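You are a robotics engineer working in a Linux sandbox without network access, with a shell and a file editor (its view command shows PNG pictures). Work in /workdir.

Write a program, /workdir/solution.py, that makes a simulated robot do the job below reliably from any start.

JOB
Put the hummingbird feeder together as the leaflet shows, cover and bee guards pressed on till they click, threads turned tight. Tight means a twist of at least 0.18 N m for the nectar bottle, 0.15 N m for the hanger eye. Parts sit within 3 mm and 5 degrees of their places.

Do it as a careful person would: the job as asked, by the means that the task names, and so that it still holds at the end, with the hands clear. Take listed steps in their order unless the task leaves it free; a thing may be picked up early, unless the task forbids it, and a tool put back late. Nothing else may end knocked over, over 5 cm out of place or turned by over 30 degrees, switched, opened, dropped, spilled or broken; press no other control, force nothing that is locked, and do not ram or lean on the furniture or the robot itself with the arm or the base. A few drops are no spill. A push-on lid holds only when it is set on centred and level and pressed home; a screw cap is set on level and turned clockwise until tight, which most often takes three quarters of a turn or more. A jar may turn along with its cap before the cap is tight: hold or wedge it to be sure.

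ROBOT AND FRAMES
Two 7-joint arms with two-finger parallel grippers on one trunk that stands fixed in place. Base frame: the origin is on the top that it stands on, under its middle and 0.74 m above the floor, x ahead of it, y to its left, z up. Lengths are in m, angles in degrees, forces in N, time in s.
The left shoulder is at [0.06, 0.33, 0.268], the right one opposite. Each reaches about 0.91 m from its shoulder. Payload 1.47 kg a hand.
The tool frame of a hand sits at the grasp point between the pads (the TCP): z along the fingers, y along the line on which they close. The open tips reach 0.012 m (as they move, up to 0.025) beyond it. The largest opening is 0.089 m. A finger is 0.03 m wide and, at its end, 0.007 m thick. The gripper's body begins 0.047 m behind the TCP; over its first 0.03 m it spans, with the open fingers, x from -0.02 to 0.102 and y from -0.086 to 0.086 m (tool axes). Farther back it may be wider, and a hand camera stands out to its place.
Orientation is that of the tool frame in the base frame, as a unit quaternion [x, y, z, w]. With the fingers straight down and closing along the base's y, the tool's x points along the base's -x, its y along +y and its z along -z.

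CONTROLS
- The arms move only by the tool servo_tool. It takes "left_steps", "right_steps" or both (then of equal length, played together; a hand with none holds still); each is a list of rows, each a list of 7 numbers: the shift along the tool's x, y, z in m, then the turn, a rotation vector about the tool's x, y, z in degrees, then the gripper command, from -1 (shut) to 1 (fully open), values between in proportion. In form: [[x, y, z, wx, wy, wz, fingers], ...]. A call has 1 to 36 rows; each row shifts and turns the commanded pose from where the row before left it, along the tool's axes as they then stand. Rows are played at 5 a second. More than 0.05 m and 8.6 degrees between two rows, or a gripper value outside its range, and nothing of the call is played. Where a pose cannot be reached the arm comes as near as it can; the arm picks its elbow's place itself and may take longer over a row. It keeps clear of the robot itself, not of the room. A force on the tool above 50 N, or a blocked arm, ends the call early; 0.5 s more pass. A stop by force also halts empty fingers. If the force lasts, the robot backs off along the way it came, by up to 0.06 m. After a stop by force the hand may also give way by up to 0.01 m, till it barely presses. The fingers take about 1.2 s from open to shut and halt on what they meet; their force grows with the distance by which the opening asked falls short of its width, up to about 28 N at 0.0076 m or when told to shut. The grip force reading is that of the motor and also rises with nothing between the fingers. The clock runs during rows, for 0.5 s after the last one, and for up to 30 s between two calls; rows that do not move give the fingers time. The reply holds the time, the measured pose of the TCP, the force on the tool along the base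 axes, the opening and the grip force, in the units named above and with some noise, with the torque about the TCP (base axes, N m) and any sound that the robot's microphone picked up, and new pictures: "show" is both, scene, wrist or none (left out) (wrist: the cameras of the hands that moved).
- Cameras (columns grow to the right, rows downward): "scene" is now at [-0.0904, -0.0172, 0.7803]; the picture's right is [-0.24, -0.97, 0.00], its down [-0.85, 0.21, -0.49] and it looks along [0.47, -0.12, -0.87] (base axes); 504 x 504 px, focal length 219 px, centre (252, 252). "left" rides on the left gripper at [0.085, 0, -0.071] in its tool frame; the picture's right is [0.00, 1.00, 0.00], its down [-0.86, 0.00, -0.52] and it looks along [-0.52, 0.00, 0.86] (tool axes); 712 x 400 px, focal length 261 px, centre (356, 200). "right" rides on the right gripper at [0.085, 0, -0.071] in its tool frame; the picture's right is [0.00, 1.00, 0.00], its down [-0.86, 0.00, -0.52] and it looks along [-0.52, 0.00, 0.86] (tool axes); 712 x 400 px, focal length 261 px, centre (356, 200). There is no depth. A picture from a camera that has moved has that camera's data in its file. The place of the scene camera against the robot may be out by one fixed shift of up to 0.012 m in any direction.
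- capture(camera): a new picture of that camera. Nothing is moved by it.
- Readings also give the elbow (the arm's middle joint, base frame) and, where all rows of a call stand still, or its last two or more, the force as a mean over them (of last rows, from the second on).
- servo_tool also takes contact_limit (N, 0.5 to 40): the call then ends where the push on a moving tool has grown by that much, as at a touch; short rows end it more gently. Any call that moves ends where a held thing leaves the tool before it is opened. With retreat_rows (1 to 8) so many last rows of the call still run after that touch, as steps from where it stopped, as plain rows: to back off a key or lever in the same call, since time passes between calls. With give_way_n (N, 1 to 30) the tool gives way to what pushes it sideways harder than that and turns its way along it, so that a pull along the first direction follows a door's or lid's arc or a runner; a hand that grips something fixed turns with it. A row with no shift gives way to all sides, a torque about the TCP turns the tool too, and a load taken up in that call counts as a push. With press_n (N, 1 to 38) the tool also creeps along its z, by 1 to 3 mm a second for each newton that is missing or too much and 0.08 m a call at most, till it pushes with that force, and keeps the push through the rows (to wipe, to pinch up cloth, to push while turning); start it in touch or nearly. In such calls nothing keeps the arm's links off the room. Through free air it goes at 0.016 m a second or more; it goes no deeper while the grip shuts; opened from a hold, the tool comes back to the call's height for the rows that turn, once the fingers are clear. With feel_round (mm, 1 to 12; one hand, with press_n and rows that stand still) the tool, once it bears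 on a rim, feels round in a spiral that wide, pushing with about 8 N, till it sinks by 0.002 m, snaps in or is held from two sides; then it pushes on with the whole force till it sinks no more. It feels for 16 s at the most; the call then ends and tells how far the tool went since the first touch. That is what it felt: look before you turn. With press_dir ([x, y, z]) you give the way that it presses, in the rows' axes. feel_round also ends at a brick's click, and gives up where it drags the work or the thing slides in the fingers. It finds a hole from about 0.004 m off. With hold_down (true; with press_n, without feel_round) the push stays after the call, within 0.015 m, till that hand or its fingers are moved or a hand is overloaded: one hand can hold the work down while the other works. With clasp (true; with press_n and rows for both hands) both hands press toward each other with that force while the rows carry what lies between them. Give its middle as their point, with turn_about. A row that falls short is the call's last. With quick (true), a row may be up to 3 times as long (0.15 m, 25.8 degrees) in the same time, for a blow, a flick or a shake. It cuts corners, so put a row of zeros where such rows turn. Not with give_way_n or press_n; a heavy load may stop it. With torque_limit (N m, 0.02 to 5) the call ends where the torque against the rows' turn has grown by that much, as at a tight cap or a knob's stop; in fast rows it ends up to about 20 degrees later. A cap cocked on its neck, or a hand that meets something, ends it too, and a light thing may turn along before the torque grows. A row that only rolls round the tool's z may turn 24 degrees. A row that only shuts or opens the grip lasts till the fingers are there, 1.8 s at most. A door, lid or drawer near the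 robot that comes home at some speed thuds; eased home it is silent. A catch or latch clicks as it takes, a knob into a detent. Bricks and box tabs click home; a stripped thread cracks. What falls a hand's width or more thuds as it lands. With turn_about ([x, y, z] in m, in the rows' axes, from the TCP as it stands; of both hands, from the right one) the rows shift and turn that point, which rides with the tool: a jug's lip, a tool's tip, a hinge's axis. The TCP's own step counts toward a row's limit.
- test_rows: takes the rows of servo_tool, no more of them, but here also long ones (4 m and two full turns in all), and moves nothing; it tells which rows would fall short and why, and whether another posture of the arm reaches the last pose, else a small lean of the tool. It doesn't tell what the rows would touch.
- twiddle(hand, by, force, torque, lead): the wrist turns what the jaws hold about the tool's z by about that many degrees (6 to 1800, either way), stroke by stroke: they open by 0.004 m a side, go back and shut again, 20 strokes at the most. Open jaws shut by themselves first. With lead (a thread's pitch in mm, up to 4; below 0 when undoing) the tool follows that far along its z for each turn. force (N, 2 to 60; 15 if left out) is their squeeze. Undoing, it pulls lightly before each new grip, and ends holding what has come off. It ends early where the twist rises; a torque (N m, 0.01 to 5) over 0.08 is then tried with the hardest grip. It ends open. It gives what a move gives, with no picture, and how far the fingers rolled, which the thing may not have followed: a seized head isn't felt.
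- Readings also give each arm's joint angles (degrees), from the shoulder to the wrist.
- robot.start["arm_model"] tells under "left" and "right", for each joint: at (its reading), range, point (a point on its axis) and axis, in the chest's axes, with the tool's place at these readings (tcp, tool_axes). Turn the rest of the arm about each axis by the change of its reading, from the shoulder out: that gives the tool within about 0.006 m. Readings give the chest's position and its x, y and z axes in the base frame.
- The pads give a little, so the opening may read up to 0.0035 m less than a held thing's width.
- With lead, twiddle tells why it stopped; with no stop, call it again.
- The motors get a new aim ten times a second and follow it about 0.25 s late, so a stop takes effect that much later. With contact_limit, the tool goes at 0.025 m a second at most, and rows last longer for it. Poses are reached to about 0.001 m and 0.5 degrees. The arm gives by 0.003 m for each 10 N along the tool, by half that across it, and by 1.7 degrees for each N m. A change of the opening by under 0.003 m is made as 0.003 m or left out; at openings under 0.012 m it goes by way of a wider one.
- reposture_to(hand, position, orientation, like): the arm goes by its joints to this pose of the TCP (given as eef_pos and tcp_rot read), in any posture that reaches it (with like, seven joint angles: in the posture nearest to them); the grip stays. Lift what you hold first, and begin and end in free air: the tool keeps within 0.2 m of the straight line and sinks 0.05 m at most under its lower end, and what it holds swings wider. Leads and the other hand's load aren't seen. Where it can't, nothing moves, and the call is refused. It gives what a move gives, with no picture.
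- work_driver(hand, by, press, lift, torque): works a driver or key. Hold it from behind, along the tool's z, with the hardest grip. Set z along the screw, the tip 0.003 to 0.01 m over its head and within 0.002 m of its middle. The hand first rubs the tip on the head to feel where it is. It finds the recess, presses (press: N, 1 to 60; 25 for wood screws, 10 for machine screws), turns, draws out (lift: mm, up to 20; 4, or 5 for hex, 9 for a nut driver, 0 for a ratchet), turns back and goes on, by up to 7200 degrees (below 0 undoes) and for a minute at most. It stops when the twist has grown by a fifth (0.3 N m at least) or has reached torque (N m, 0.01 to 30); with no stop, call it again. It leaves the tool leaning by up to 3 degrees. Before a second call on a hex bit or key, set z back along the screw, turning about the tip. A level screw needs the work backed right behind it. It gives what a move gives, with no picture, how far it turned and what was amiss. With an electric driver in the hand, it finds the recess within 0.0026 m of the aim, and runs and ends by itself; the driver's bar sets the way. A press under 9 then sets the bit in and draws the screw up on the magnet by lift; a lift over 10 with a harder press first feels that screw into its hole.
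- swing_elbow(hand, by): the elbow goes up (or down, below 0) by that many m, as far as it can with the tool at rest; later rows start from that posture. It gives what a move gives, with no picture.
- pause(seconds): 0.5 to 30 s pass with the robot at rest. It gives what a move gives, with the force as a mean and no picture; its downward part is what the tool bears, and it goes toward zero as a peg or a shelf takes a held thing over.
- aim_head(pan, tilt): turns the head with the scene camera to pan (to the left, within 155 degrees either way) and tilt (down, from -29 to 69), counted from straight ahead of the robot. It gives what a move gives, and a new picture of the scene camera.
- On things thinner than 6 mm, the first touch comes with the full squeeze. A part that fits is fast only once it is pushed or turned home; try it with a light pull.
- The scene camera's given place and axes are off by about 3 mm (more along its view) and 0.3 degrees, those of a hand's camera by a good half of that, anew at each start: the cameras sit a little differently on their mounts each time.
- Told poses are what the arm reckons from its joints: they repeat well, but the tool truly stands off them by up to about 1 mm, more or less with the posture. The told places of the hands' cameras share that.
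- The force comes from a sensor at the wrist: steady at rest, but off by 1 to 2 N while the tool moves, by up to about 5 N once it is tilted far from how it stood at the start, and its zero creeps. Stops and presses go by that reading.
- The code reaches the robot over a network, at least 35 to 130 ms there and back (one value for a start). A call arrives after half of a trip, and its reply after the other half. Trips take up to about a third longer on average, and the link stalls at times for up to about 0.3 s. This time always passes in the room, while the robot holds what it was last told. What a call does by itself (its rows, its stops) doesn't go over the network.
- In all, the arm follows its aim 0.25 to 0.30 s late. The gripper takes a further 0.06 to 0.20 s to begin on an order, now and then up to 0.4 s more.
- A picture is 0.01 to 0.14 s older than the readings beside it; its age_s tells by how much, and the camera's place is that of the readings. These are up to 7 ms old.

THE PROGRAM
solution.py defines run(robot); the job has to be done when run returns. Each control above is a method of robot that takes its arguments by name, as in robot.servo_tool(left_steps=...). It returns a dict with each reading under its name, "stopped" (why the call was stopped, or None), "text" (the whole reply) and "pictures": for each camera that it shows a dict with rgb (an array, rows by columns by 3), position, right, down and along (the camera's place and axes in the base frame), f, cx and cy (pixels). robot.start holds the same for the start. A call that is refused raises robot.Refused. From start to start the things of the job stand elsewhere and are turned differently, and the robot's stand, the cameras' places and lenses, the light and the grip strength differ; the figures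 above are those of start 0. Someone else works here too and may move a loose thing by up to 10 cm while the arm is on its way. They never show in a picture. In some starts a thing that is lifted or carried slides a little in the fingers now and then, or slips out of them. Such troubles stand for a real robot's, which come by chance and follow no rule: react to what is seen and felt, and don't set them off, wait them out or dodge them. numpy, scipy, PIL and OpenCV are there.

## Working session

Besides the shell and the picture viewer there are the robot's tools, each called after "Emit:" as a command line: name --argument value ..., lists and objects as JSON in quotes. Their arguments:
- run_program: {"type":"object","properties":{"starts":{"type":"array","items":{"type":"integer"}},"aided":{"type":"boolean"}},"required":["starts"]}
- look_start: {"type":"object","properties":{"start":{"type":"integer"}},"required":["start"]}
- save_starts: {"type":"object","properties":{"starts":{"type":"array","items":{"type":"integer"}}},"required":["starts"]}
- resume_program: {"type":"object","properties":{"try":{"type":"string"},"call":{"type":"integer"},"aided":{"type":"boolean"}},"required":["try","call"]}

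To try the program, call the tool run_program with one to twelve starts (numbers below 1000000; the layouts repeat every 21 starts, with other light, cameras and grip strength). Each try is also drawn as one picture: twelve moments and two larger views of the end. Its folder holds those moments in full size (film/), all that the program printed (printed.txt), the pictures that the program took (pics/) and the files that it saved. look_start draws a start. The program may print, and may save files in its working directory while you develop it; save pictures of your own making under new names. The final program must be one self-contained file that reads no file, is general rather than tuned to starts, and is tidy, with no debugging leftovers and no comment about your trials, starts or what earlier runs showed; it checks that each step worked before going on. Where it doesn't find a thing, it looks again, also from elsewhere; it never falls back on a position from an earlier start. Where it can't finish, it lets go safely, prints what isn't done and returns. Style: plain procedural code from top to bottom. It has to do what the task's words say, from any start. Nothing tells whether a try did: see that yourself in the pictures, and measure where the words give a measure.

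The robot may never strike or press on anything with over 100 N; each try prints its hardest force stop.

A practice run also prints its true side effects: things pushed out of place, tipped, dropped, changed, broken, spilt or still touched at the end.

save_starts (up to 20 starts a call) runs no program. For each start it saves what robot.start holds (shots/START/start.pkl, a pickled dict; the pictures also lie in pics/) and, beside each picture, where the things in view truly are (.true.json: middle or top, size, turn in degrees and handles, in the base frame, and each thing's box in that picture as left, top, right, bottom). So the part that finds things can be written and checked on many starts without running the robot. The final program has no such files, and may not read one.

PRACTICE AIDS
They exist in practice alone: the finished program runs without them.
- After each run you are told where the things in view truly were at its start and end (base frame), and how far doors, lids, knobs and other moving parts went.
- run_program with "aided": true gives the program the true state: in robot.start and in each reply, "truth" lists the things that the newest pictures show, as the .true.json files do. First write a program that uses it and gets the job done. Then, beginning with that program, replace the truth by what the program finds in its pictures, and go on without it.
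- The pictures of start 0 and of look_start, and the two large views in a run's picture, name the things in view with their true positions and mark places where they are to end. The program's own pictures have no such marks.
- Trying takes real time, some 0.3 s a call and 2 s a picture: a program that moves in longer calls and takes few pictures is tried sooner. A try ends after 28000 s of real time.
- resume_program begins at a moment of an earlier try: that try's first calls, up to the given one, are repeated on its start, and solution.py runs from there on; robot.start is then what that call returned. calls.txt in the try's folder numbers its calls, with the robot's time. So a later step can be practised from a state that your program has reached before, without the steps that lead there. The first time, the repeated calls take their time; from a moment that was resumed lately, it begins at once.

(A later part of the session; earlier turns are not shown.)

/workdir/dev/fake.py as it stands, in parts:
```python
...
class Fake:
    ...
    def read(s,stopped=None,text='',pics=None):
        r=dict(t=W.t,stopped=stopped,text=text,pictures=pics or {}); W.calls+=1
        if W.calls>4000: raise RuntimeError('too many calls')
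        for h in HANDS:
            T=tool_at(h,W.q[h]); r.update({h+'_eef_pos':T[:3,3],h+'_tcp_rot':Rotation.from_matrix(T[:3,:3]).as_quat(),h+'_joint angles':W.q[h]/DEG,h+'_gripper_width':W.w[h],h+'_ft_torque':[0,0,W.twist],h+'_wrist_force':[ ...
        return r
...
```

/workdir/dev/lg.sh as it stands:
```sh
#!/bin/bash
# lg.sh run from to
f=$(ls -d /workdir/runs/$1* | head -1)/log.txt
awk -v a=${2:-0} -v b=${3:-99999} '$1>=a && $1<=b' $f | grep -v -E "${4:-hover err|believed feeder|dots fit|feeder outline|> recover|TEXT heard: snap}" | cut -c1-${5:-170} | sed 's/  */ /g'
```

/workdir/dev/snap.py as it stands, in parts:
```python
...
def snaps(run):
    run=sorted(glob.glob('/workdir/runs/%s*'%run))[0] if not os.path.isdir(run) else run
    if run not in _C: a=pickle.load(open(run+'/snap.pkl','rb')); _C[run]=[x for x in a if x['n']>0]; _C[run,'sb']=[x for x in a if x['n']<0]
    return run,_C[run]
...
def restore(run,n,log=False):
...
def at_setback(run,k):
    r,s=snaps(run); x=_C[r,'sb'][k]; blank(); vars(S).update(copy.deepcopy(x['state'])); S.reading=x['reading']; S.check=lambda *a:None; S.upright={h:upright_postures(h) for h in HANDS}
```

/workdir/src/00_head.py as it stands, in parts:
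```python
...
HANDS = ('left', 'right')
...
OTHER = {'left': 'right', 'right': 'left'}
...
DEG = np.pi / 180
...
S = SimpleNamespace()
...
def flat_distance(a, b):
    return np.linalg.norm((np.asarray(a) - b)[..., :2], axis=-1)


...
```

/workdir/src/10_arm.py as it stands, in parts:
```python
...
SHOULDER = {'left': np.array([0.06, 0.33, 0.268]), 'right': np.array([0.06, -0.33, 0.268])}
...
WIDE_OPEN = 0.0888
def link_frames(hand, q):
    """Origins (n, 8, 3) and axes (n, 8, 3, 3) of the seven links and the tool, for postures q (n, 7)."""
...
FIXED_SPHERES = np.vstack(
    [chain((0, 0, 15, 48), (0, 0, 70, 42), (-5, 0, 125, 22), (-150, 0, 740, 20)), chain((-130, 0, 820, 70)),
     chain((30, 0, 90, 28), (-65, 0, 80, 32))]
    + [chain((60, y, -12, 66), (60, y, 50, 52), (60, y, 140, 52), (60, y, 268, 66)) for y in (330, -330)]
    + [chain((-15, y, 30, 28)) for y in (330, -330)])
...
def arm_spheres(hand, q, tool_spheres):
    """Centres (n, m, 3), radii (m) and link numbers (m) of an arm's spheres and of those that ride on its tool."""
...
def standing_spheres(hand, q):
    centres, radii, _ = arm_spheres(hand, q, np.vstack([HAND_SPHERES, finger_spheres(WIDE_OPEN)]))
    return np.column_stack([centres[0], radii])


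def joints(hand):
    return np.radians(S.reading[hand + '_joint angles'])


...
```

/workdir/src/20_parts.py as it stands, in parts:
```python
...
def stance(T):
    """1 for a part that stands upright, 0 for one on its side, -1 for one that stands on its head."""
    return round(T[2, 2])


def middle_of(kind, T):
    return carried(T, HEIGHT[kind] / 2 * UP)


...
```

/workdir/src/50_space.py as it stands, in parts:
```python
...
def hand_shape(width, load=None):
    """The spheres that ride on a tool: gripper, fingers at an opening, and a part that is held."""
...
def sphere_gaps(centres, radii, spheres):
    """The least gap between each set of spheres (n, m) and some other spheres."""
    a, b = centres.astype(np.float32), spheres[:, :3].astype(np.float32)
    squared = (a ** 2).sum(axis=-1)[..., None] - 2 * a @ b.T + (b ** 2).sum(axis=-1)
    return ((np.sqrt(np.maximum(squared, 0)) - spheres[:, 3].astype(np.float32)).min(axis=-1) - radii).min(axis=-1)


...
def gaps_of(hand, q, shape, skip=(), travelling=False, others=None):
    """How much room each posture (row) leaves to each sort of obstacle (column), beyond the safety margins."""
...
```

```bash
cd /workdir; cat > tmp/v3.py <<'E'
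exec(open('/workdir/dev/snap.py').read())
at_setback('025_start3',0)
rows=[]
for f in sorted(glob.glob('/workdir/runs/02[2-7]*/calls.pkl')):
    C=pickle.load(open(f,'rb'))
    for i,(n,k,o) in enumerate(C):
        for h in HANDS:
            if not (h+'_steps' in k or k.get('hand')==h): continue
            q=np.radians(o[h+'_joint angles'])[None]
            c,r,l=arm_spheres(h,q,hand_shape(o[h+'_gripper_width']))
            own=flat_distance(FIXED_SPHERES[:, :2], SHOULDER[h][:2]) < 0.1
            t=l==7
            ua=(np.linalg.norm(c[:, t, None] - c[:, None, l < 3], axis=-1) - r[l < 3]).min(-1)-r[t]
            d=np.linalg.norm(c[0,l>3,None]-FIXED_SPHERES[own,:3],axis=-1)-FIXED_SPHERES[own,3]-r[l>3,None]
            a,b=np.unravel_index(d.argmin(),d.shape)
            g=[ua.min(),sphere_gaps(c[:,l>0],r[l>0],FIXED_SPHERES[~own])[0],d.min()]
            if min(g)<0.045 or 'body' in o['text']: rows.append((f.split('/')[-2],i,h,'body' in o['text'],*np.round(np.array(g)*1000).astype(int).tolist(),int(l[l>3][a]),np.round(FIXED_SPHERES[own][b,2],2),np.round(q[0]/DEG).astype(int).tolist()))
seen=set()
for x in rows:
    key=(x[0],x[3],x[4]//3,x[5]//3,x[6]//3)
    if (x[3] or min(x[4:7])<24) and key not in seen: seen.add(key); print(*x)
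E
python tmp/v3.py | head -70; sed -n 75,143p src/10_arm.py
```

```text
022_start101 281 right False 388 13 275 4 0.27 [84, 19, 2, 116, -1, 45, 69]
022_start105 81 left False 387 13 295 4 0.27 [82, 24, 0, 109, 0, 47, 28]
022_start105 83 left True 387 27 297 4 0.27 [82, 25, 0, 108, 0, 47, 29]
022_start105 84 left False 387 11 297 4 0.27 [82, 25, 0, 108, 0, 47, 29]
022_start105 93 left False 384 20 312 4 0.27 [74, 27, 7, 103, -4, 51, -4]
022_start105 366 left False 299 23 366 4 0.27 [81, 47, -3, 79, -39, 100, -38]
022_start107 87 left False 206 8 199 7 0.27 [122, -38, 3, 128, 2, 90, -23]
022_start107 278 left False 134 14 128 7 0.27 [109, -42, 2, 148, 0, 76, -138]
022_start107 282 right False 388 17 283 4 0.27 [94, 21, 2, 113, -1, 46, -11]
022_start107 284 right False 389 17 299 4 0.27 [95, 27, 2, 108, -1, 45, -10]
022_start107 285 right False 392 15 298 4 0.27 [94, 32, 2, 108, -2, 40, -10]
022_start107 288 right False 385 14 302 4 0.27 [94, 24, 4, 107, -2, 50, -10]
022_start96 322 left False 84 229 15 7 -0.01 [-74, -17, -1, 174, -2, 57, -1]
022_start96 323 left False 84 227 16 7 -0.01 [-74, -17, -1, 174, -2, 57, -1]
022_start96 324 left False 79 213 17 7 0.02 [-74, -21, -1, 173, -2, 61, -1]
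022_start96 325 left False 61 156 22 7 0.1 [-75, -36, 0, 170, -2, 80, -2]
022_start97 164 left False 275 17 211 4 0.27 [36, 10, 57, 135, -13, 40, -24]
022_start97 206 right False 268 21 241 4 0.27 [91, 13, 4, 127, -42, 73, 128]
022_start99 70 left False 379 19 321 4 0.27 [144, 27, -25, 100, 13, 56, -24]
022_start99 71 left False 379 19 320 4 0.27 [144, 27, -25, 100, 13, 56, -24]
022_start99 78 left False 374 23 323 4 0.27 [152, 26, -35, 98, 17, 61, -63]
022_start99 284 left False 263 14 255 7 0.27 [100, -30, -3, 112, 0, 98, 8]
022_start99 289 right False 279 17 308 4 0.27 [59, 35, 25, 104, 7, 84, -152]
022_start99 290 right False 293 12 305 7 -0.01 [60, 40, 25, 104, 6, 79, -152]
022_start99 291 right False 292 11 307 4 0.27 [59, 39, 25, 105, 6, 79, -153]
022_start99 292 right False 288 14 306 4 0.27 [59, 38, 25, 105, 6, 80, -152]
022_start99 293 right False 270 16 308 7 0.27 [58, 31, 26, 104, 9, 88, -152]
023_start109 219 left False 307 18 224 4 0.27 [74, 10, 10, 132, 9, 55, 24]
023_start109 220 left False 313 14 221 4 0.27 [74, 15, 10, 132, 8, 48, 24]
023_start109 221 left False 313 15 221 4 0.27 [74, 15, 10, 133, 8, 48, 24]
023_start109 222 left False 311 15 221 4 0.27 [74, 14, 11, 132, 9, 50, 24]
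023_start109 223 left False 302 15 228 4 0.27 [73, 5, 11, 131, 9, 60, 25]
023_start109 280 right True 381 22 341 4 0.27 [70, 35, 8, 91, -6, 54, 10]
023_start109 281 right False 381 22 341 4 0.27 [70, 35, 8, 91, -6, 54, 10]
023_start109 284 right False 366 21 349 4 0.27 [33, 55, 63, 88, -51, 69, 35]
023_start109 286 right True 372 24 357 4 0.27 [50, 44, 36, 84, -30, 63, 22]
023_start109 287 right False 371 23 357 4 0.27 [50, 44, 36, 84, -30, 64, 22]
023_start109 290 right True 371 23 357 4 0.27 [50, 44, 36, 84, -30, 63, 22]
023_start109 296 right True 380 37 356 4 0.27 [76, 41, 1, 84, 0, 55, -13]
023_start109 298 right False 375 16 360 4 0.27 [76, 38, 1, 82, 0, 60, -13]
023_start109 301 right False 376 15 359 4 0.27 [76, 38, 1, 83, 0, 60, -12]
023_start109 312 right False 376 20 364 4 0.27 [80, 41, -1, 80, 1, 59, 91]
023_start109 347 right False 293 18 195 4 0.27 [71, 5, 14, 140, -65, -43, -30]
023_start110 310 left False 293 17 398 4 0.27 [85, 57, -13, 57, -24, 95, 129]
023_start111 225 right False 293 17 242 4 0.27 [72, 15, 4, 126, 22, 66, 26]
023_start111 226 right False 304 11 240 4 0.27 [72, 21, 5, 127, 22, 61, 25]
023_start111 227 right False 306 11 240 4 0.27 [72, 21, 5, 127, 22, 61, 25]
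023_start111 228 right False 303 14 241 4 0.27 [72, 19, 5, 127, 22, 62, 25]
023_start111 229 right False 289 8 246 4 0.27 [71, 11, 5, 125, 21, 71, 28]
023_start111 305 right False 148 20 137 7 0.27 [119, -31, 7, 141, -10, 89, -33]
023_start111 307 left False 277 11 185 4 0.27 [62, -1, 30, 143, 1, 38, 2]
023_start111 309 left False 307 22 202 4 0.27 [62, 8, 30, 138, -7, 35, 7]
023_start111 310 left False 317 18 200 4 0.27 [64, 15, 27, 139, -14, 29, 12]
023_start111 312 left False 313 19 200 4 0.27 [63, 13, 28, 139, -12, 31, 10]
023_start111 352 right False 16 102 33 7 0.27 [99, -43, 27, 131, 3, 152, 91]
023_start111 445 left False 224 20 366 7 0.1 [95, 57, -31, 69, -1, 111, 149]
023_start112 46 left False 371 22 277 4 0.27 [81, 10, 3, 115, -1, 54, 67]
023_start112 127 right False 259 18 251 7 0.27 [123, -31, 2, 104, 1, 106, -20]
023_start112 262 left False 222 18 213 7 0.27 [104, -30, -1, 124, -7, 87, 76]
023_start112 263 left False 270 20 170 4 0.27 [97, -5, -6, 147, -1, 38, 38]
023_start112 266 left False 300 20 180 4 0.27 [95, 10, -6, 144, 2, 26, 33]
023_start112 268 left False 297 23 180 4 0.27 [95, 7, -6, 144, 2, 28, 34]
023_start113 358 left False 72 18 136 4 0.27 [57, -49, 41, 149, 62, 140, -88]
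023_start114 288 left False 110 16 104 7 0.18 [111, -16, 15, 150, -24, 93, 3]
023_start114 290 right False 288 22 190 4 0.27 [67, 0, 24, 141, 0, 38, 38]
023_start114 413 right False 209 19 215 7 0.02 [35, 35, 36, 115, 2, 89, -155]
023_start115 69 right False 322 21 243 4 0.27 [64, 11, 34, 123, 96, 95, -14]
023_start115 70 right False 317 13 225 4 0.27 [60, 7, 35, 128, 113, 100, 7]
023_start115 72 right False 218 14 134 4 0.27 [32, 12, 50, 151, 133, 132, -29]
023_start115 76 right True 103 49 53 4 0.27 [36, 11, 43, 171, 151, 165, -99]
def tip_reach(opening):
    """How far the fingertips stand beyond the TCP."""
    return np.sqrt(0.055 ** 2 - (opening - 0.0178) ** 2 / 4) - 0.030


def chain(*knots):
    """Spheres (x, y, z, radius) strung along a line through such knots, which are given in mm."""
    knots = np.array(knots, float)
    parts = [knots[:1]]
    for a, b in zip(knots, knots[1:]):
        n = int(np.ceil(np.linalg.norm(b[:3] - a[:3]) / min(a[3], b[3])))
        parts.append(np.linspace(a, b, n + 1)[1:])
    return np.vstack(parts) * MM


LINK_SPHERES = [
    chain((0, 0, -75, 52), (0, -25, 0, 54), (0, 30, 0, 54)),
    chain((0, 78, -5, 48), (0, 72, 100, 48), (0, 0, 110, 52), (0, 0, 190, 50)),
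    chain((5, 5, 235, 50), (52, 25, 293, 50), (52, -30, 293, 50)),
    chain((0, -65, 0, 46), (-70, -60, 60, 44), (-77, -15, 95, 50), (-77, 0, 170, 46)),
    chain((0, 0, -130, 46), (0, 0, -100, 46), (0, -45, -60, 40), (0, -45, 0, 42)),
    chain((0, 15, 0, 46), (-76, 0, -5, 46), (-76, 0, 70, 42)),
]
HAND_SPHERES = np.vstack([chain((0, 0, -135, 40), (0, -22, -104, 38), (0, 22, -104, 38)),
                          chain((0, -40, -68, 23), (0, 40, -68, 23)),
                          chain((40, 0, -110, 14), (68, 0, -90, 14)), chain((83, 0, -76, 26))])
FIXED_SPHERES = np.vstack(
    [chain((0, 0, 15, 48), (0, 0, 70, 42), (-5, 0, 125, 22), (-150, 0, 740, 20)), chain((-130, 0, 820, 70)),
     chain((30, 0, 90, 28), (-65, 0, 80, 32))]
    + [chain((60, y, -12, 66), (60, y, 50, 52), (60, y, 140, 52), (60, y, 268, 66)) for y in (330, -330)]
    + [chain((-15, y, 30, 28)) for y in (330, -330)])


def finger_spheres(opening):
    """Spheres round both fingers and their links, in the tool's frame."""
    tip, half = tip_reach(opening) / MM, opening / 2 / MM
    one = [(x, half + 3.5, tip - back, 5) for x in (-11, 0, 11) for back in (4, 13)]
    one += [(x, half + 5, tip - 25, 8) for x in (-8, 8)]
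    one += [(0, half + 10, tip - 42, 17), (0, 0.75 * half + 30, tip - 68, 22)]
    return np.vstack([one, np.array(one) * [1, -1, 1, 1]]) * MM


def arm_spheres(hand, q, tool_spheres):
    """Centres (n, m, 3), radii (m) and link numbers (m) of an arm's spheres and of those that ride on its tool."""
    P, R = link_frames(hand, q)
    mirror = [1, JOINT_SIGN[hand][0], 1, 1]
    groups = [(j, spheres * mirror) for j, spheres in enumerate(LINK_SPHERES)] + [(7, tool_spheres)]
    centres = [P[:, j, None] + spheres[:, :3] @ R[:, j].transpose(0, 2, 1) for j, spheres in groups]
    return (np.concatenate(centres, axis=1), np.concatenate([spheres[:, 3] for _, spheres in groups]),
            np.concatenate([np.full(len(spheres), j) for j, spheres in groups]))


def standing_spheres(hand, q):
    centres, radii, _ = arm_spheres(hand, q, np.vstack([HAND_SPHERES, finger_spheres(WIDE_OPEN)]))
    return np.column_stack([centres[0], radii])


def joints(hand):
    return np.radians(S.reading[hand + '_joint angles'])


def tool(hand):
    return pose(S.reading[hand + '_eef_pos'], Rotation.from_quat(S.reading[hand + '_tcp_rot']).as_matrix())


def opening(hand):
    return S.reading[hand + '_gripper_width']
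```

```bash
cd /workdir; python tmp/v3.py > tmp/v3.txt; echo TRUE; grep True tmp/v3.txt | tail -n +6 | cut -c1-110; echo OWN-FALSE; awk '$4=="False" && ($5<24 || $7<24)' tmp/v3.txt | cut -c1-110 | head -36
```

```text
TRUE
023_start115 76 right True 103 49 53 4 0.27 [36, 11, 43, 171, 151, 165, -99]
024_start11 150 right True 43 108 21 5 0.27 [-102, 65, 162, 181, -6, 71, -124]
024_start3 178 right True 259 -14 188 4 0.27 [66, 0, 30, 142, -38, 48, -56]
024_start3 208 right True 85 271 15 5 0.27 [-171, 49, 158, 181, -33, 33, -150]
024_start3 224 right True 12 83 4 7 0.23 [69, -33, 24, 167, -172, -41, 59]
025_start3 171 right True 32 100 21 7 0.14 [-154, -42, -49, 167, 137, -50, -41]
025_start3 177 right True 23 193 15 7 0.18 [-6, -33, -41, 164, 149, -38, 20]
025_start3 181 right True 24 193 16 7 0.18 [-5, -33, -41, 164, 149, -38, 20]
025_start3 186 right True 31 222 19 7 0.14 [61, -32, -34, 166, 153, -39, -34]
025_start3 197 right True 21 64 15 7 0.18 [78, -28, 30, 162, -158, -44, -137]
025_start3 203 right True 24 67 38 7 0.18 [75, -23, 38, 163, -156, -38, -105]
027_start126 177 left True 388 28 309 4 0.27 [80, 30, 0, 104, 0, 46, -116]
027_start126 182 left True 384 11 314 4 0.27 [79, 26, 1, 102, -1, 51, -120]
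027_start126 189 left True 387 28 297 4 0.27 [79, 25, 3, 108, -1, 47, 32]
027_start129 143 right True 27 70 18 7 0.14 [130, -26, -20, 164, 157, -41, -37]
OWN-FALSE
022_start96 322 left False 84 229 15 7 -0.01 [-74, -17, -1, 174, -2, 57, -1]
022_start96 323 left False 84 227 16 7 -0.01 [-74, -17, -1, 174, -2, 57, -1]
022_start96 324 left False 79 213 17 7 0.02 [-74, -21, -1, 173, -2, 61, -1]
022_start96 325 left False 61 156 22 7 0.1 [-75, -36, 0, 170, -2, 80, -2]
023_start111 352 right False 16 102 33 7 0.27 [99, -43, 27, 131, 3, 152, 91]
023_start115 469 left False 25 241 18 7 0.18 [-102, 24, -72, 147, 10, 101, 121]
023_start117 246 left False 84 229 16 7 -0.01 [-75, -17, -1, 173, -2, 57, -2]
023_start117 248 left False 79 215 17 7 0.02 [-75, -21, -1, 173, -2, 61, -2]
023_start117 249 left False 62 159 23 7 0.1 [-75, -36, 0, 170, -2, 79, -2]
024_start11 151 right False 43 108 21 5 0.27 [-102, 65, 162, 181, -6, 71, -125]
024_start11 152 right False 39 104 21 5 0.27 [-102, 65, 162, 181, -6, 71, -125]
024_start11 153 right False 33 100 21 5 0.27 [-102, 65, 162, 181, -6, 71, -125]
024_start3 210 right False 85 272 16 5 0.27 [-171, 49, 158, 181, -33, 33, -150]
024_start3 226 right False 13 83 5 7 0.23 [69, -33, 24, 167, -172, -41, 59]
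024_start3 227 right False 14 79 5 7 0.18 [69, -32, 24, 166, -172, -40, 59]
024_start3 228 right False 15 87 6 7 0.18 [69, -37, 26, 167, -171, -41, 57]
024_start3 229 right False 14 87 6 7 0.18 [69, -37, 26, 167, -171, -40, 56]
025_start3 172 right False 33 100 21 7 0.14 [-154, -42, -49, 167, 137, -50, -41]
025_start3 176 right False 28 192 20 7 0.18 [-9, -34, -43, 164, 147, -38, 20]
025_start3 178 right False 23 193 15 7 0.18 [-6, -33, -41, 164, 149, -38, 20]
025_start3 182 right False 24 193 15 7 0.18 [-5, -33, -41, 164, 149, -38, 20]
025_start3 187 right False 31 222 19 7 0.14 [61, -32, -34, 166, 153, -39, -34]
025_start3 198 right False 21 64 14 7 0.18 [78, -28, 30, 162, -157, -44, -137]
025_start3 201 right False 20 69 26 7 0.14 [77, -26, 40, 162, -155, -41, -104]
025_start3 204 right False 24 67 21 7 0.14 [75, -23, 38, 163, -156, -38, -105]
025_start3 213 right False 13 60 32 7 0.18 [72, -28, 35, 162, -157, -44, -85]
025_start3 214 right False 23 94 16 7 0.18 [64, -28, 16, 166, -140, -44, -75]
025_start3 217 right False 21 50 42 5 0.27 [51, -21, -5, 171, -120, -58, -39]
025_start3 219 right False 21 46 42 5 0.27 [42, -14, -5, 173, -116, -72, -13]
027_start122 363 right False 31 58 23 7 0.18 [92, -44, 8, 166, 2, 86, 50]
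027_start124 155 left False 34 72 23 7 0.23 [108, -43, 20, 162, 1, 90, 117]
027_start129 134 right False 15 66 17 7 0.14 [57, -28, 31, 165, -158, -41, -92]
027_start129 135 right False 16 66 18 7 0.14 [57, -28, 31, 165, -158, -41, -92]
027_start129 144 right False 27 70 18 7 0.14 [130, -26, -21, 164, 157, -41, -37]
027_start129 196 right False 17 77 13 7 0.18 [150, -38, -32, 162, 149, -56, -23]
```

```bash
cd /workdir; dev/lg.sh 027_start122 500 560 'hover|believed|dots fit|feeder outline|> recover|touch|press|home' 200 | tail -14; cat > tmp/v4.py <<'E'
exec(open('/workdir/dev/snap.py').read())
r,s=snaps('027_start122'); C=pickle.load(open(r+'/calls.pkl','rb'))
i=[k for k,c in enumerate(C) if c[2].get('stopped') and '50 N' in c[2]['stopped']][0]
v=restore('027_start122',64)
for n,k,o in C[i-3:i+2]:
    print(n,{a:np.round(b,2).tolist() if a!='hand' else b for a,b in k.items() if 'steps' not in a},o['t'],'L',np.round(o['left_eef_pos'],3),np.round(o['left_joint angles']),o['left_wrist_force'],'R',np.round(o['right_eef_pos'],3),np.round(o['right_joint angles']))
S.reading=C[i][2]
a=np.radians(C[i-1][2]['left_joint angles']); b=np.radians(C[i][1]['like'])
q=np.linspace(a,b,11); q=np.vstack([q,joints('left')])
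print(np.round(gaps_of('left',q,hand_shape(WIDE_OPEN),others=standing_spheres('right',joints('right')))*1000).astype(int).T)
print(np.round(link_frames('left',q)[0][:,7],2).T)
print([(t.kind,np.round(middle_of(t.kind,t.pose),3).tolist(),stance(t.pose)) for t in S.things])
print(C[i][2]['text'][:400])
E
python tmp/v4.py
```

```text
 527.9 c378 p63 slide guard -0.5 0.473 0.473
 538.4 c385 p63 TEXT heard: snap
 540.3 c385 p63 click? 20 1 45.6 (-4.6 -3.8 20.0)
 544.9 c390 p64 shows guard 0.979
 544.9 c390 p64 > mount bottle ========= 
 544.9 c390 p64 > shift bottle
 544.9 c390 p64 > pick_up bottle [0.1,0.19] left lean 45 cost 1.86 [137.4,32.8,12.2,122.,155.4,-75.1,24.]
 549.0 c391 p64 > follow left 3 [137.4,32.8,12.2,122.,155.4,-75.1,24.]
 549.0 c392 p64 STOP reposture_to stopped (left hand): the force on the tool passed its limit at 50 N (the readings are from after the stop); the commanded pose is now the measured one
 551.8 c392 p64 SETBACK the left arm was stopped on its way
 554.4 c395 p65 > mount bottle ========= 
 554.4 c395 p65 > shift bottle
 554.4 c395 p65 > pick_up bottle [0.1,0.19] left lean 45 cost 2.25 [48.7,-33.1,89.8,142.7,6.4,78.1,154.5]
 557.7 c396 p65 > follow left 1 [48.7,-33.1,89.8,142.7,6.4,78.1,154.5]
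servo_tool {} 544.1 L [-0.058  0.168  0.47 ] [120. -44.   3. 112.   2. 112.  86.] [-0.1, -0.2, 0.7] R [ 0.344 -0.15   0.134] [ 31. -18.   2. 152.   1.  46.  14.]
servo_tool {} 544.9 L [-0.058  0.168  0.47 ] [120. -44.   3. 112.   2. 112.  86.] [0.0, -0.3, 0.6] R [ 0.344 -0.15   0.134] [ 31. -18.   2. 152.   1.  46.  14.]
servo_tool {} 549.0 L [-0.058  0.168  0.47 ] [120. -44.   3. 112.   2. 112.  86.] [-0.3, -0.3, 0.7] R [ 0.344 -0.15   0.134] [ 31. -18.   2. 152.   1.  46.  14.]
reposture_to {'hand': 'left', 'position': [-0.38, 0.1, 0.61], 'like': [126.58, -29.66, 11.76, 115.44, 67.07, 42.12, 62.7], 'orientation': [0.73, -0.32, -0.53, 0.29]} 551.8 L [-0.51   0.126  0.613] [ 88. -15.  56.  93.  61.  44.  55.] [1.7, -0.3, -0.8] R [ 0.344 -0.15   0.134] [ 31. -18.   2. 152.   1.  46.  14.]
servo_tool {} 553.6 L [-0.51   0.126  0.613] [ 88. -15.  56.  93.  61.  43.  55.] [1.7, -1.0, -0.9] R [ 0.344 -0.15   0.134] [ 31. -18.   2. 152.   1.  46.  14.]
[[103 104 105 106 107 108  92  76  63  56  54 -40]
 [392 412 434 448 454 462 470 477 477 476 476 495]
 [137 137 137 137 137 137 137 137 137 137 137 137]
 [407 406 414 431 454 482 509 527 534 526 518 562]
 [177 199 227 251 273 297 322 347 370 377 382 381]
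 [ 69  72  47  39  47  58  56  55  57  57  54 106]
 [171 195 226 255 279 277 276 275 274 273 271 333]
 [309 317 322 326 335 348 359 367 372 370 365 384]]
[[-0.06 -0.11 -0.15 -0.2  -0.24 -0.27 -0.31 -0.33 -0.35 -0.37 -0.38 -0.51]
 [ 0.17  0.16  0.15  0.15  0.15  0.15  0.14  0.14  0.13  0.12  0.1   0.13]
 [ 0.47  0.47  0.48  0.49  0.51  0.53  0.55  0.56  0.58  0.6   0.61  0.61]]
[('moat', [0.646, -0.479, 0.007], 1), ('eye', [0.337, 0.047, 0.011], 0), ('bottle', [0.036, 0.159, 0.026], 0), ('basin', [0.38, -0.123, 0.017], 1)]
t: 551.8
left_eef_pos: [-0.5101, 0.1262, 0.613]
left_tcp_rot: [0.685, -0.472, -0.448, 0.326]
left_wrist_force: [1.7, -0.3, -0.8]
left_ft_torque: [0.02, 0.16, 0.05]
left_gripper_width: 0.0892
left_grasp_force: 0.7
left_joint angles: [87.8, -14.6, 56.5, 92.6, 60.7, 43.5, 55.4]
left_elbow: [0.014, 0.3739, 0.559]
right_eef_pos: [0.3436, -0.1498, 0.1337]
right_tcp_rot: [0.988, 0.154, -0.003, 0.001]
rig
```

```bash
cd /workdir; dev/lg.sh 027_start130 770 850 'believed|dots fit|feeder outline|> recover' 140 | tail -24; cat > tmp/v5.py <<'E'
import pickle,numpy as np
C=pickle.load(open('/workdir/runs/027_start130/calls.pkl','rb'))
i=[k for k,c in enumerate(C) if c[2].get('stopped') and '50 N' in c[2]['stopped']][0]
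for n,k,o in C[i-9:i+9]:
    rows=np.array(k.get('right_steps',[[0]*7]))
    print(n[:5],{a:b for a,b in k.items() if 'steps' not in a},len(rows),np.round(rows.sum(0)[[2,5]],3),o['t'],np.round(np.array(o['right_eef_pos'])*1000,1),o['right_wrist_force'],o['right_ft_torque'],o['right_gripper_width'],(o['stopped'] or '')[:60])
print(C[i][2]['text'][:900])
E
python tmp/v5.py; grep -l pop runs/*/log.txt
```

```text
 771.7 c500 p64 stroke False 179.7 0.02 [19.5,-23.5,20.7,137.,8.8,65.1,81.8]
 784.4 c508 p64 stroke False 178.1 0.03 [16.6,-24.,23.4,137.3,10.1,64.8,81.1]
 796.9 c516 p64 stroke False 176.8 0.02 [14.8,-24.1,25.,137.3,10.9,64.8,80.5]
 809.7 c524 p64 stroke False 174.9 0.01 [13.6,-24.1,26.1,137.4,11.4,64.6,80.3]
 822.2 c532 p64 stroke False 172.9 0.04 [12.6,-24.1,27.,137.5,11.9,64.5,79.3]
 831.5 c539 p64 stroke True 172.4 -0.05 [38.,-21.5,4.,137.9,2.1,63.4,-70.8]
 831.5 c540 p64 STOP servo_tool stopped in row 4 (right hand): the force on the tool passed its limit at 50 N (the readings are from after t
 831.5 c540 p64 TEXT heard: pop
 833.1 c540 p64 tighten 25 0.01 172.1
 834.5 c541 p64 tighten 25 0.05 172.0
 835.9 c542 p64 tighten 25 0.23 172.0
 840.7 c547 p64 NEW basin [327.,-83.,17.] tilt 0
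 840.7 c547 p65 shows eye 0.846
 841.9 c548 p65 END cpu 44.5
servo {'press_n': 8, 'torque_limit': 0.08} 8 [ 0. 90.] 820.0 [324.8 -85.7 230.5] [-2.4, -0.2, 6.9] [0.18, -0.16, 0.03] 0.0048 
servo {'press_n': 8, 'torque_limit': 0.08} 8 [ 0. 90.] 822.2 [324.8 -85.5 230.2] [-1.0, 2.0, 6.8] [-0.07, -0.08, 0.05] 0.0048 
servo {'press_n': 1} 2 [0. 0.] 823.2 [324.1 -86.4 230.4] [0.1, 0.7, 2.5] [0.06, -0.1, 0.03] 0.0048 
servo {} 1 [0. 0.] 824.7 [324.  -87.  228.8] [-0.2, -0.4, 0.1] [0.06, -0.03, 0.01] 0.0399 
servo {} 5 [  0.    -89.819] 826.3 [324.5 -86.9 229.3] [0.1, -0.2, 0.3] [0.04, 0.0, 0.0] 0.0399 
servo {} 5 [  0.    -89.819] 827.9 [324.4 -87.3 229.3] [0.2, -0.5, 0.3] [0.08, 0.02, 0.01] 0.0399 
servo {} 1 [0. 0.] 828.7 [324.  -86.7 229.2] [0.2, -0.4, 0.3] [0.06, 0.02, 0.0] 0.0399 
servo {} 1 [0. 0.] 830.3 [324.1 -86.6 229.7] [0.8, -0.2, 1.8] [0.11, -0.01, 0.04] 0.0048 
servo {'press_n': 8, 'torque_limit': 0.08} 8 [ 0. 90.] 831.5 [324.3 -86.5 229.7] [-0.2, -1.0, 1.1] [0.1, 0.0, -0.04] 0.0048 stopped in row 3 (right hand): the torque grew by the amount
servo {'press_n': 25} 4 [0. 3.] 833.1 [325.2 -84.7 229.4] [-0.7, -1.3, 1.0] [0.09, 0.08, 0.02] 0.0048 stopped in row 4 (right hand): the force on the tool passed 
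servo {'press_n': 25} 4 [0. 3.] 834.5 [327.7 -82.1 229.3] [-5.9, -5.3, 26.7] [-0.27, 0.31, 0.06] 0.0048 
servo {'press_n': 25} 4 [0. 3.] 835.9 [328.  -81.7 229.3] [-4.5, -4.1, 24.1] [-0.27, 0.17, 0.24] 0.0048 
servo {'press_n': 1} 4 [0. 0.] 837.3 [326.3 -83.8 229.4] [1.1, 0.9, 2.7] [0.07, -0.07, 0.03] 0.0048 
servo {} 1 [0. 0.] 838.7 [325.6 -84.7 228.8] [0.2, -0.8, 0.2] [0.13, 0.03, 0.01] 0.0399 
servo {} 3 [-0.06  0.  ] 839.9 [325.3 -84.3 288.9] [0.0, -0.2, 0.3] [0.04, 0.01, 0.01] 0.0399 
servo {} 1 [0. 0.] 840.7 [325.2 -84.1 288.6] [0.1, -0.4, 0.3] [0.07, 0.01, 0.01] 0.0399 
servo {} 2 [-0.04  0.  ] 841.9 [325.7 -84.7 329. ] [0.0, -0.4, 0.5] [0.07, 0.0, 0.0] 0.0399 
t: 833.1
left_eef_pos: [-0.3709, 0.1199, 0.3601]
left_tcp_rot: [0.99, -0.144, 0.001, -0.001]
left_wrist_force: [0.1, -0.4, -0.7]
left_mean force: [0.03, -0.41, -0.73]
left_ft_torque: [0.07, 0.02, 0.0]
left_gripper_width: 0.0269
left_grasp_force: 0.2
left_joint angles: [147.0, 0.7, 7.0, 94.5, -0.1, 85.0, 137.6]
left_elbow: [0.0102, 0.3049, 0.5602]
right_eef_pos: [0.3252, -0.0847, 0.2294]
right_tcp_rot: [0.581, 0.814, 0.002, -0.002]
right_wrist_force: [-0.7, -1.3, 1.0]
right_mean force: [-4.87, -4.15, 20.47]
right_ft_torque: [0.09, 0.08, 0.02]
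right_gripper_width: 0.0048
right_grasp_force: 26.3
right_joint angles: [37.5, -21.2, 4.6, 137.7, 2.2, 63.2, -68.1]
right_elbow: [0.0119, -0.361, 0.5599]
right joints allow a turn about the tool's z of: [290.0, -160.0]
chest position: [0.0001, 0.0001, 0.268]
chest axes: [[1.0, 0.0, 0.0], [0.0, 1.0, 0.0], [0.0, 0.0, 1.0]]
head pan, tilt: [-0.1, 60.0]

runs/019_start93/log.txt
runs/022_start101/log.txt
runs/022_start102/log.txt
runs/022_start106/log.txt
runs/022_start107/log.txt
runs/022_start98/log.txt
runs/023_start110/log.txt
runs/023_start112/log.txt
runs/023_start114/log.txt
runs/023_start117/log.txt
runs/023_start118/log.txt
runs/027_start120/log.txt
runs/027_start123/log.txt
runs/027_start124/log.txt
runs/027_start125/log.txt
runs/027_start127/log.txt
runs/027_start128/log.txt
runs/027_start130/log.txt
```

```bash
cd /workdir; for f in $(grep -l "pop" runs/027*/log.txt runs/023*/log.txt | head -9); do echo == $f; grep -B2 -A1 "heard.*pop" $f | cut -c1-110; done; grep -h -o "heard: .*" runs/02[237]*/log.txt | sort | uniq -c
```

```text
== runs/027_start120/log.txt
 797.0 c529 p64 stroke False 173.0 0.03 [-2.8,-41.1,27.1,147.9,18.4,70.7,107.1]
 805.9 c536 p64 stroke True 172.6 -0.01 [34.2,-36.6,-4.,148.8,-2.7,67.8,-38.4]
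 805.9 c537 p64 TEXT heard: pop
 807.3 c537 p64 tighten 25 0.06 172.3
== runs/027_start123/log.txt
 814.9 c529 p64 stroke False 172.9 0.02 [8.1,-14.7,23.5,130.7,6.4,62.6,100.8]
 824.0 c536 p64 stroke True 172.3 -0.04 [27.1,-13.3,6.,130.6,1.,62.8,-69.]
 824.0 c537 p64 TEXT heard: pop
 825.4 c537 p64 tighten 25 0.02 171.9
== runs/027_start124/log.txt
1129.8 c658 p82 stroke False 166.6 0.03 [40.5,7.5,34.6,110.2,-4.7,63.8,-104.2]
1138.9 c665 p82 stroke True 165.2 -0.02 [48.9,7.2,25.7,110.1,-3.2,63.6,58.]
1138.9 c666 p82 TEXT heard: pop
1140.3 c666 p82 tighten 25 0.01 163.0
== runs/027_start125/log.txt
 863.6 c549 p66 stroke False 173.0 0.06 [1.3,-35.6,27.1,145.,16.7,68.3,101.7]
 872.9 c556 p66 stroke True 172.9 -0.02 [36.5,-31.4,-3.1,145.4,-2.,66.3,-52.3]
 872.9 c557 p66 TEXT heard: pop
 874.4 c557 p66 tighten 25 0.05 172.5
== runs/027_start127/log.txt
 806.0 c522 p64 stroke False 172.9 0.04 [6.2,-37.3,23.2,146.8,15.,68.9,67.4]
 815.3 c529 p64 stroke True 172.8 -0.01 [42.6,-34.1,-7.9,146.9,-4.6,67.2,-82.7]
 815.3 c530 p64 TEXT heard: pop
 816.7 c530 p64 tighten 25 0.04 172.6
== runs/027_start128/log.txt
 881.9 c578 p68 stroke False 172.9 0.02 [37.,-12.,7.4,129.3,1.9,62.5,-118.9]
 890.8 c585 p68 stroke True 173.0 -0.04 [19.2,-13.,24.,129.2,6.,62.8,53.8]
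 890.8 c586 p68 TEXT heard: pop
 892.2 c586 p68 tighten 25 0.01 172.5
== runs/027_start130/log.txt
 831.5 c539 p64 stroke True 172.4 -0.05 [38.,-21.5,4.,137.9,2.1,63.4,-70.8]
 831.5 c540 p64 STOP servo_tool stopped in row 4 (right hand): the force on the tool passed its limit at 50 N 
 831.5 c540 p64 TEXT heard: pop
 833.1 c540 p64 tighten 25 0.01 172.1
== runs/023_start110/log.txt
 903.9 c577 p70 tighten 25 0.1 156.6
 905.4 c578 p70 tighten 25 0.14 156.5
 905.4 c579 p70 TEXT heard: pop
 906.9 c579 p70 tighten 36 0.12 156.1
== runs/023_start112/log.txt
 830.0 c547 p68 stroke False 172.8 0.05 [12.5,-25.3,23.4,139.,11.,65.,61.]
 839.5 c554 p68 stroke True 172.6 -0.03 [39.6,-23.,-0.9,139.1,0.3,64.,-91.6]
 839.5 c555 p68 TEXT heard: pop
 840.9 c555 p68 tighten 25 0.03 172.1
     17 heard: pop
    178 heard: snap
      1 heard: thud
```

```bash
cd /workdir; cat > tmp/v6.py <<'E'
exec(open('/workdir/dev/snap.py').read())
at_setback('025_start3',0)
rows=[]
for f in sorted(glob.glob('/workdir/runs/02[2-7]*/calls.pkl')):
    C=pickle.load(open(f,'rb'))
    for i,(n,k,o) in enumerate(C):
        if n!='reposture_to' or i==0: continue
        h=k['hand']; p=C[i-1][2]; a=np.radians(p[h+'_joint angles']); b=np.radians(k['like']); e=np.radians(o[h+'_joint angles'])
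        q=np.linspace(a,b,15)
        c,r,l=arm_spheres(h,q,hand_shape(o[h+'_gripper_width']))
        own=flat_distance(FIXED_SPHERES[:, :2], SHOULDER[h][:2]) < 0.1
        col=(np.abs(FIXED_SPHERES[:,1])>0.1)&~own; head=FIXED_SPHERES[:,2]>0.8; mast=~own&~col&~head
        oth=standing_spheres(OTHER[h],np.radians(p[OTHER[h]+'_joint angles']))
        g=[sphere_gaps(c[:,l>0],r[l>0],x).min() for x in (FIXED_SPHERES[mast],FIXED_SPHERES[head],FIXED_SPHERES[col],oth)]+[sphere_gaps(c[:,l>3],r[l>3],FIXED_SPHERES[own]).min()]
        rows.append((f.split('/')[-2],i,h,np.abs(b-a).max()/DEG,o['t']-p['t'],np.abs(e-b).max()/DEG,bool(o['stopped']),*(np.array(g)*1000),o['text']))
pickle.dump(rows,open('/workdir/tmp/rep.pkl','wb'))
print(len(rows))
for x in rows:
    if x[5]>8: print(x[0],x[1],x[2],np.round(x[3:6],1),x[6],np.round(x[7:12]).astype(int))
import collections,re
print(collections.Counter(re.sub(r'[-\d.]+','#',l)[:150] for x in rows for l in x[12].split('\n') if not re.match(r'(t:|left_|right_|chest|head)',l)).most_common(8))
G=np.array([x[7:12] for x in rows])
for j,nm in enumerate(['mast','head','col','other','own']): print(nm,np.round(np.sort(G[:,j])[:24]).astype(int))
E
python tmp/v6.py
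```

```text
4083
022_start100 441 right [25.5  1.7  9.5] False [238 319 494 236 310]
022_start100 446 right [9.5 1.  9.5] False [265 409 513  95 387]
022_start100 458 right [9.5 1.  9.5] False [265 409 513  94 387]
022_start100 471 right [9.5 1.  9.5] False [265 409 513 135 387]
022_start100 622 right [25.4  1.5  9.6] False [238 319 494 350 309]
022_start100 623 left [44.   2.5 10.1] False [159 136 169  94 235]
022_start102 22 right [64.1  2.   8.7] False [196 313 468 299 241]
022_start102 30 right [51.   2.3 11.3] False [196 312 347 119 211]
022_start103 22 right [51.7  1.8 13. ] False [196 309 468 210 237]
022_start103 45 right [23.1  1.3  9. ] False [163 307 249 106 217]
022_start103 356 right [ 28.3   5.6 171.1] False [ 26 112 350 274 215]
022_start103 360 left [24.3  1.7 10.1] False [196 338 468 367 333]
022_start103 363 right [39.3  2.5 54.5] False [ 53  53 350 131 305]
022_start103 384 right [19.2  2.   8.1] False [184 301 226 187 218]
022_start103 392 right [56.1  2.1 14.9] False [177 299 205 167 211]
022_start104 44 right [ 32.5   4.5 178.4] False [ 57 124 220  95 227]
022_start104 48 left [54.1  2.  15.9] False [102 254  66  62 246]
022_start104 73 right [39.6  2.6 85.6] False [122 153 275 121 323]
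022_start104 223 left [15.5  1.2  9.3] False [216 208 220 114 387]
022_start104 620 left [15.   1.1  8.4] False [206 264 314  47 387]
022_start105 189 right [28.1  1.5 13.1] False [203 328 486 296 209]
022_start107 88 right [41.3  1.7 17.8] False [196 308 308 264 210]
022_start107 131 left [43.2  2.6 21.6] False [196 316 398 117 212]
022_start107 242 left [30.2  2.3 15.1] False [196 315 344 142 210]
022_start107 263 left [25.7  2.2 10.8] False [ 91 310 258 119 133]
022_start107 314 right [17.4  1.2  9.9] False [139 302 218 205 164]
022_start107 322 right [55.5  1.9 11.1] False [147 304 241 228 166]
022_start96 141 right [63.8  2.4  9.8] False [192 292 142 122 225]
022_start96 170 right [73.   2.2  9.6] False [175 283  74  76 218]
022_start96 218 left [55.9  1.9 19. ] False [276 305 538 157 294]
022_start96 447 left [37.9  1.5 14.5] False [107 237  57  46 264]
022_start97 138 right [72.2  2.2 11.1] False [196 315 377 247 207]
022_start97 162 right [67.5  2.4  8.6] False [ 26 138 258 159 239]
022_start97 177 left [43.3  1.7 20. ] False [196 333 468 457 184]
022_start99 62 right [34.1  3.1 81.5] False [202 115 396 120 259]
022_start99 85 right [18.   2.1 11.5] False [237 318 492 208 328]
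022_start99 370 left [15.4  1.1  9.4] False [159 136 169  47 387]
022_start99 378 left [9.3 0.9 9.3] False [159 136 168  77 387]
022_start99 661 left [14.7  1.1  8.4] False [216 208 220 114 387]
023_start109 107 left [64.6  3.2 11.8] False [196 295 214 183 238]
023_start109 191 right [39.3  1.7  8.9] False [ 89 293 159 129 183]
023_start109 215 right [43.1  1.6 13.4] False [ 32 159 343 301 282]
023_start109 216 left [32.3  2.3 12.6] False [196 315 355 282 260]
023_start109 336 left [63.4  2.1  8.9] False [ 21  43 453 316 312]
023_start110 22 right [51.5  1.9  9. ] False [196 310 469 225 239]
023_start113 149 right [80.4  1.4 63.9] True [189 294 150  81 289]
023_start113 250 right [16.2  1.1  9.9] False [205 264 321 140 387]
023_start113 269 left [38.8  2.4  9. ] False [204 208 241  49 236]
023_start113 273 left [11.9  1.9  8. ] False [162 120 241  39 387]
023_start113 332 right [28.9  2.2 12.9] False [196 311 420 325 333]
023_start113 347 right [28.5  1.6 11.4] False [196 337 471 181 333]
023_start113 410 left [25.2  2.4  9. ] False [ 55  38 173  50 340]
023_start113 474 right [29.4  1.6 13.7] False [196 311 421 227 333]
023_start114 89 left [10.2  1.4  9.4] False [196 327 471 375 205]
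023_start114 290 right [75.7  2.2 21.3] False [ 23 259  78  68 190]
023_start114 409 left [35.9  1.8  9.1] False [196 313 468  58 228]
023_start115 71 right [18.   1.7 30.4] False [ 13 248 122  76 183]
023_start115 102 right [56.5  2.1 30.2] False [ 65 224 366 296  83]
023_start115 108 right [59.5  2.  13.1] False [196 264  83  47 291]
023_start115 275 right [34.9  2.4 12.2] False [198 306 263 223 277]
023_start115 374 left [13.7  1.3  8.1] False [ 14  37 415 233 291]
023_start115 389 left [30.8  1.5  9. ] False [138 311 270  33 179]
023_start115 640 left [34.7  1.5 10.3] False [233 243 502  87 387]
023_start115 697 right [35.6  1.6  9.7] False [196 292 207 210 296]
023_start115 827 right [45.5  2.  12.6] False [102 275 104  34 269]
023_start116 218 right [35.2  2.4  9. ] False [196 334 467  64 213]
023_start117 250 right [20.2  1.6 12.4] False [196 325 471 371 291]
023_start117 329 left [28.6  2.4 11.1] False [168 302 246 118 245]
023_start117 476 right [46.   1.9  8.2] False [189 261  76  81 231]
023_start118 428 right [25.7  1.3  8. ] False [ 75 270 126 115 194]
023_start118 429 right [25.3  1.3 14.9] False [ 74 272 140 129 183]
023_start118 437 right [75.4  2.4 12.8] False [ 80 270 159 148 163]
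024_start3 108 right [79.9  2.6  8.3] False [196 394 470 285 204]
025_start3 166 right [59.1  3.3  9.1] False [207 343 470 295 211]
025_start3 296 right [31.9  1.3 10.2] False [205 386 469 369 218]
025_start3 455 right [30.8  2.3  8. ] False [199 350 468 340 192]
025_start3 575 right [8.9 1.1 9. ] False [197 362 468 174 277]
025_start3 705 right [33.3  1.4  8. ] False [198 357 468 168 291]
025_start3 712 right [72.4  2.3  9.3] False [196 361 468 173 277]
025_start3 720 right [26.3  1.3 25.4] False [199 353 468 169 277]
025_start3 768 right [100.4   2.7  11.4] False [196 352 468 177 277]
025_start3 775 right [24.9  1.4 10.5] False [198 364 468 176 276]
025_start3 875 right [54.6  1.9 14.1] False [203 349 468 173 273]
025_start3 920 right [38.7  1.6 11.3] False [198 354 468 166 281]
025_start3 982 right [53.4  1.8 21.4] False [196 348 468 174 273]
025_start3 1028 right [52.3  1.8 11.5] False [197 357 468 173 284]
025_start3 1043 right [18.1  1.1 16.5] False [196 354 468 166 281]
025_start3 1065 right [120.5   3.2   9.1] False [199 365 468 176 277]
025_start3 1066 right [121.    3.1   8.3] False [197 363 468 175 278]
025_start3 1137 right [17.2  1.1 11.3] False [196 357 469 173 266]
025_start3 1152 right [83.1  2.4 14.8] False [205 325 469 169 243]
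025_start3 1278 right [74.8  2.2  9.9] False [197 358 468 164 286]
025_start3 1295 right [106.1   2.9  15.6] False [196 348 470 168 274]
025_start3 1347 right [144.7   3.7  10.6] False [197 361 468 175 278]
025_start3 1355 right [74.5  2.2 14.1] False [201 353 468 168 278]
025_start3 1377 right [56.9  2.  20.3] False [199 336 468 191 226]
025_start3 1419 right [74.9  2.3 13.2] False [197 355 468 165 282]
025_start3 1574 right [73.5  2.2  8.9] False [197 357 468 173 283]
025_start3 1589 right [16.2  1.1  9.8] False [197 357 468 173 289]
025_start3 1637 right [87.   2.5 21.8] False [197 353 468 167 278]
025_start3 1714 right [33.1  1.4  9. ] False [197 355 468 165 282]
026_start5 558 left [15.3  1.1  8.8] False [206 264 314 106 386]
026_start5 679 left [14.9  1.8  8.2] False [206 264 314 156 387]
027_start121 140 right [49.2  1.9  8.1] False [ 89  90 414 273 182]
027_start121 474 right [39.7  8.7 14.6] False [ 62 252  57  59 212]
027_start121 484 right [97.5  2.9 13.9] False [237 326 489 362 180]
027_start121 493 right [33.4  2.5 11. ] False [197 362 468 371 217]
027_start122 71 right [49.1  1.9  8.4] False [198 317 399 153 197]
027_start122 329 left [70.   2.8 44.7] True [ 44  60 431 339 176]
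027_start123 22 right [64.1  2.1  8.9] False [201 310 468 259 241]
027_start123 215 right [27.   2.3 12.1] False [196 325 468  91 333]
027_start123 374 right [15.7  2.1  8.2] False [196 320 469 338 243]
027_start124 356 left [94.8  2.8 11.8] False [196 323 441 169 191]
027_start124 481 left [33.8  2.4 18.5] False [185 278  81  44 287]
027_start124 530 left [52.3  2.1 26.3] False [202 269 156 106 239]
027_start125 45 left [50.   2.  14.3] False [ 89 253  96  86 250]
027_start126 137 right [33.1  1.4 10.5] False [198 333 479 294 167]
027_start126 363 left [69.2  2.2 10.5] False [116 267  84  81 264]
027_start127 270 left [78.8  2.4 19.5] False [ 92 304 181 145 179]
027_start127 300 left [17.1  2.4  9. ] False [ 47 294 197 121  91]
027_start128 127 left [44.9  2.7  9.9] False [196 314 404 354 197]
027_start128 288 right [33.3  1.6 10. ] False [ 96 265  73  69 219]
027_start130 190 right [27.4  2.1 10.2] False [110 296 177 148 153]
027_start130 263 left [21.3  2.2 13.4] False [198 314 374  79 291]
027_start130 299 left [111.3   4.    8. ] False [ 28 168 298  49  97]
027_start131 22 right [51.3  1.9  8.7] False [196 309 468 379 236]
027_start131 417 right [25.   1.4  9. ] False [196 350 468 131 333]
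[('stops so far: #, the hardest at # N', 426), ('stopped (left hand): the held thing left the tool; the commanded pose is now the measured one', 1), ('stopped (right hand): the held thing left the tool; the commanded pose is now the measured one', 1), ('stopped (left hand): the force on the tool passed its limit at # N (the readings are from after the stop); the commanded pose is now the measured one', 1)]
mast [ 7  8 11 11 13 13 13 13 13 13 13 13 13 13 13 13 14 14 14 14 14 14 14 14]
head [14 15 16 16 22 24 24 25 25 26 28 28 28 29 29 29 29 30 31 31 32 32 32 32]
col [10 10 11 11 12 13 13 14 14 14 16 17 17 18 20 20 20 20 21 22 22 22 23 23]
other [-4 -2  5  7  8  9 11 16 17 17 18 18 19 20 20 21 21 22 22 22 22 22 23 23]
own [ 5 13 14 15 16 16 17 17 18 19 20 20 21 23 23 23 23 23 23 24 24 24 24 24]
```

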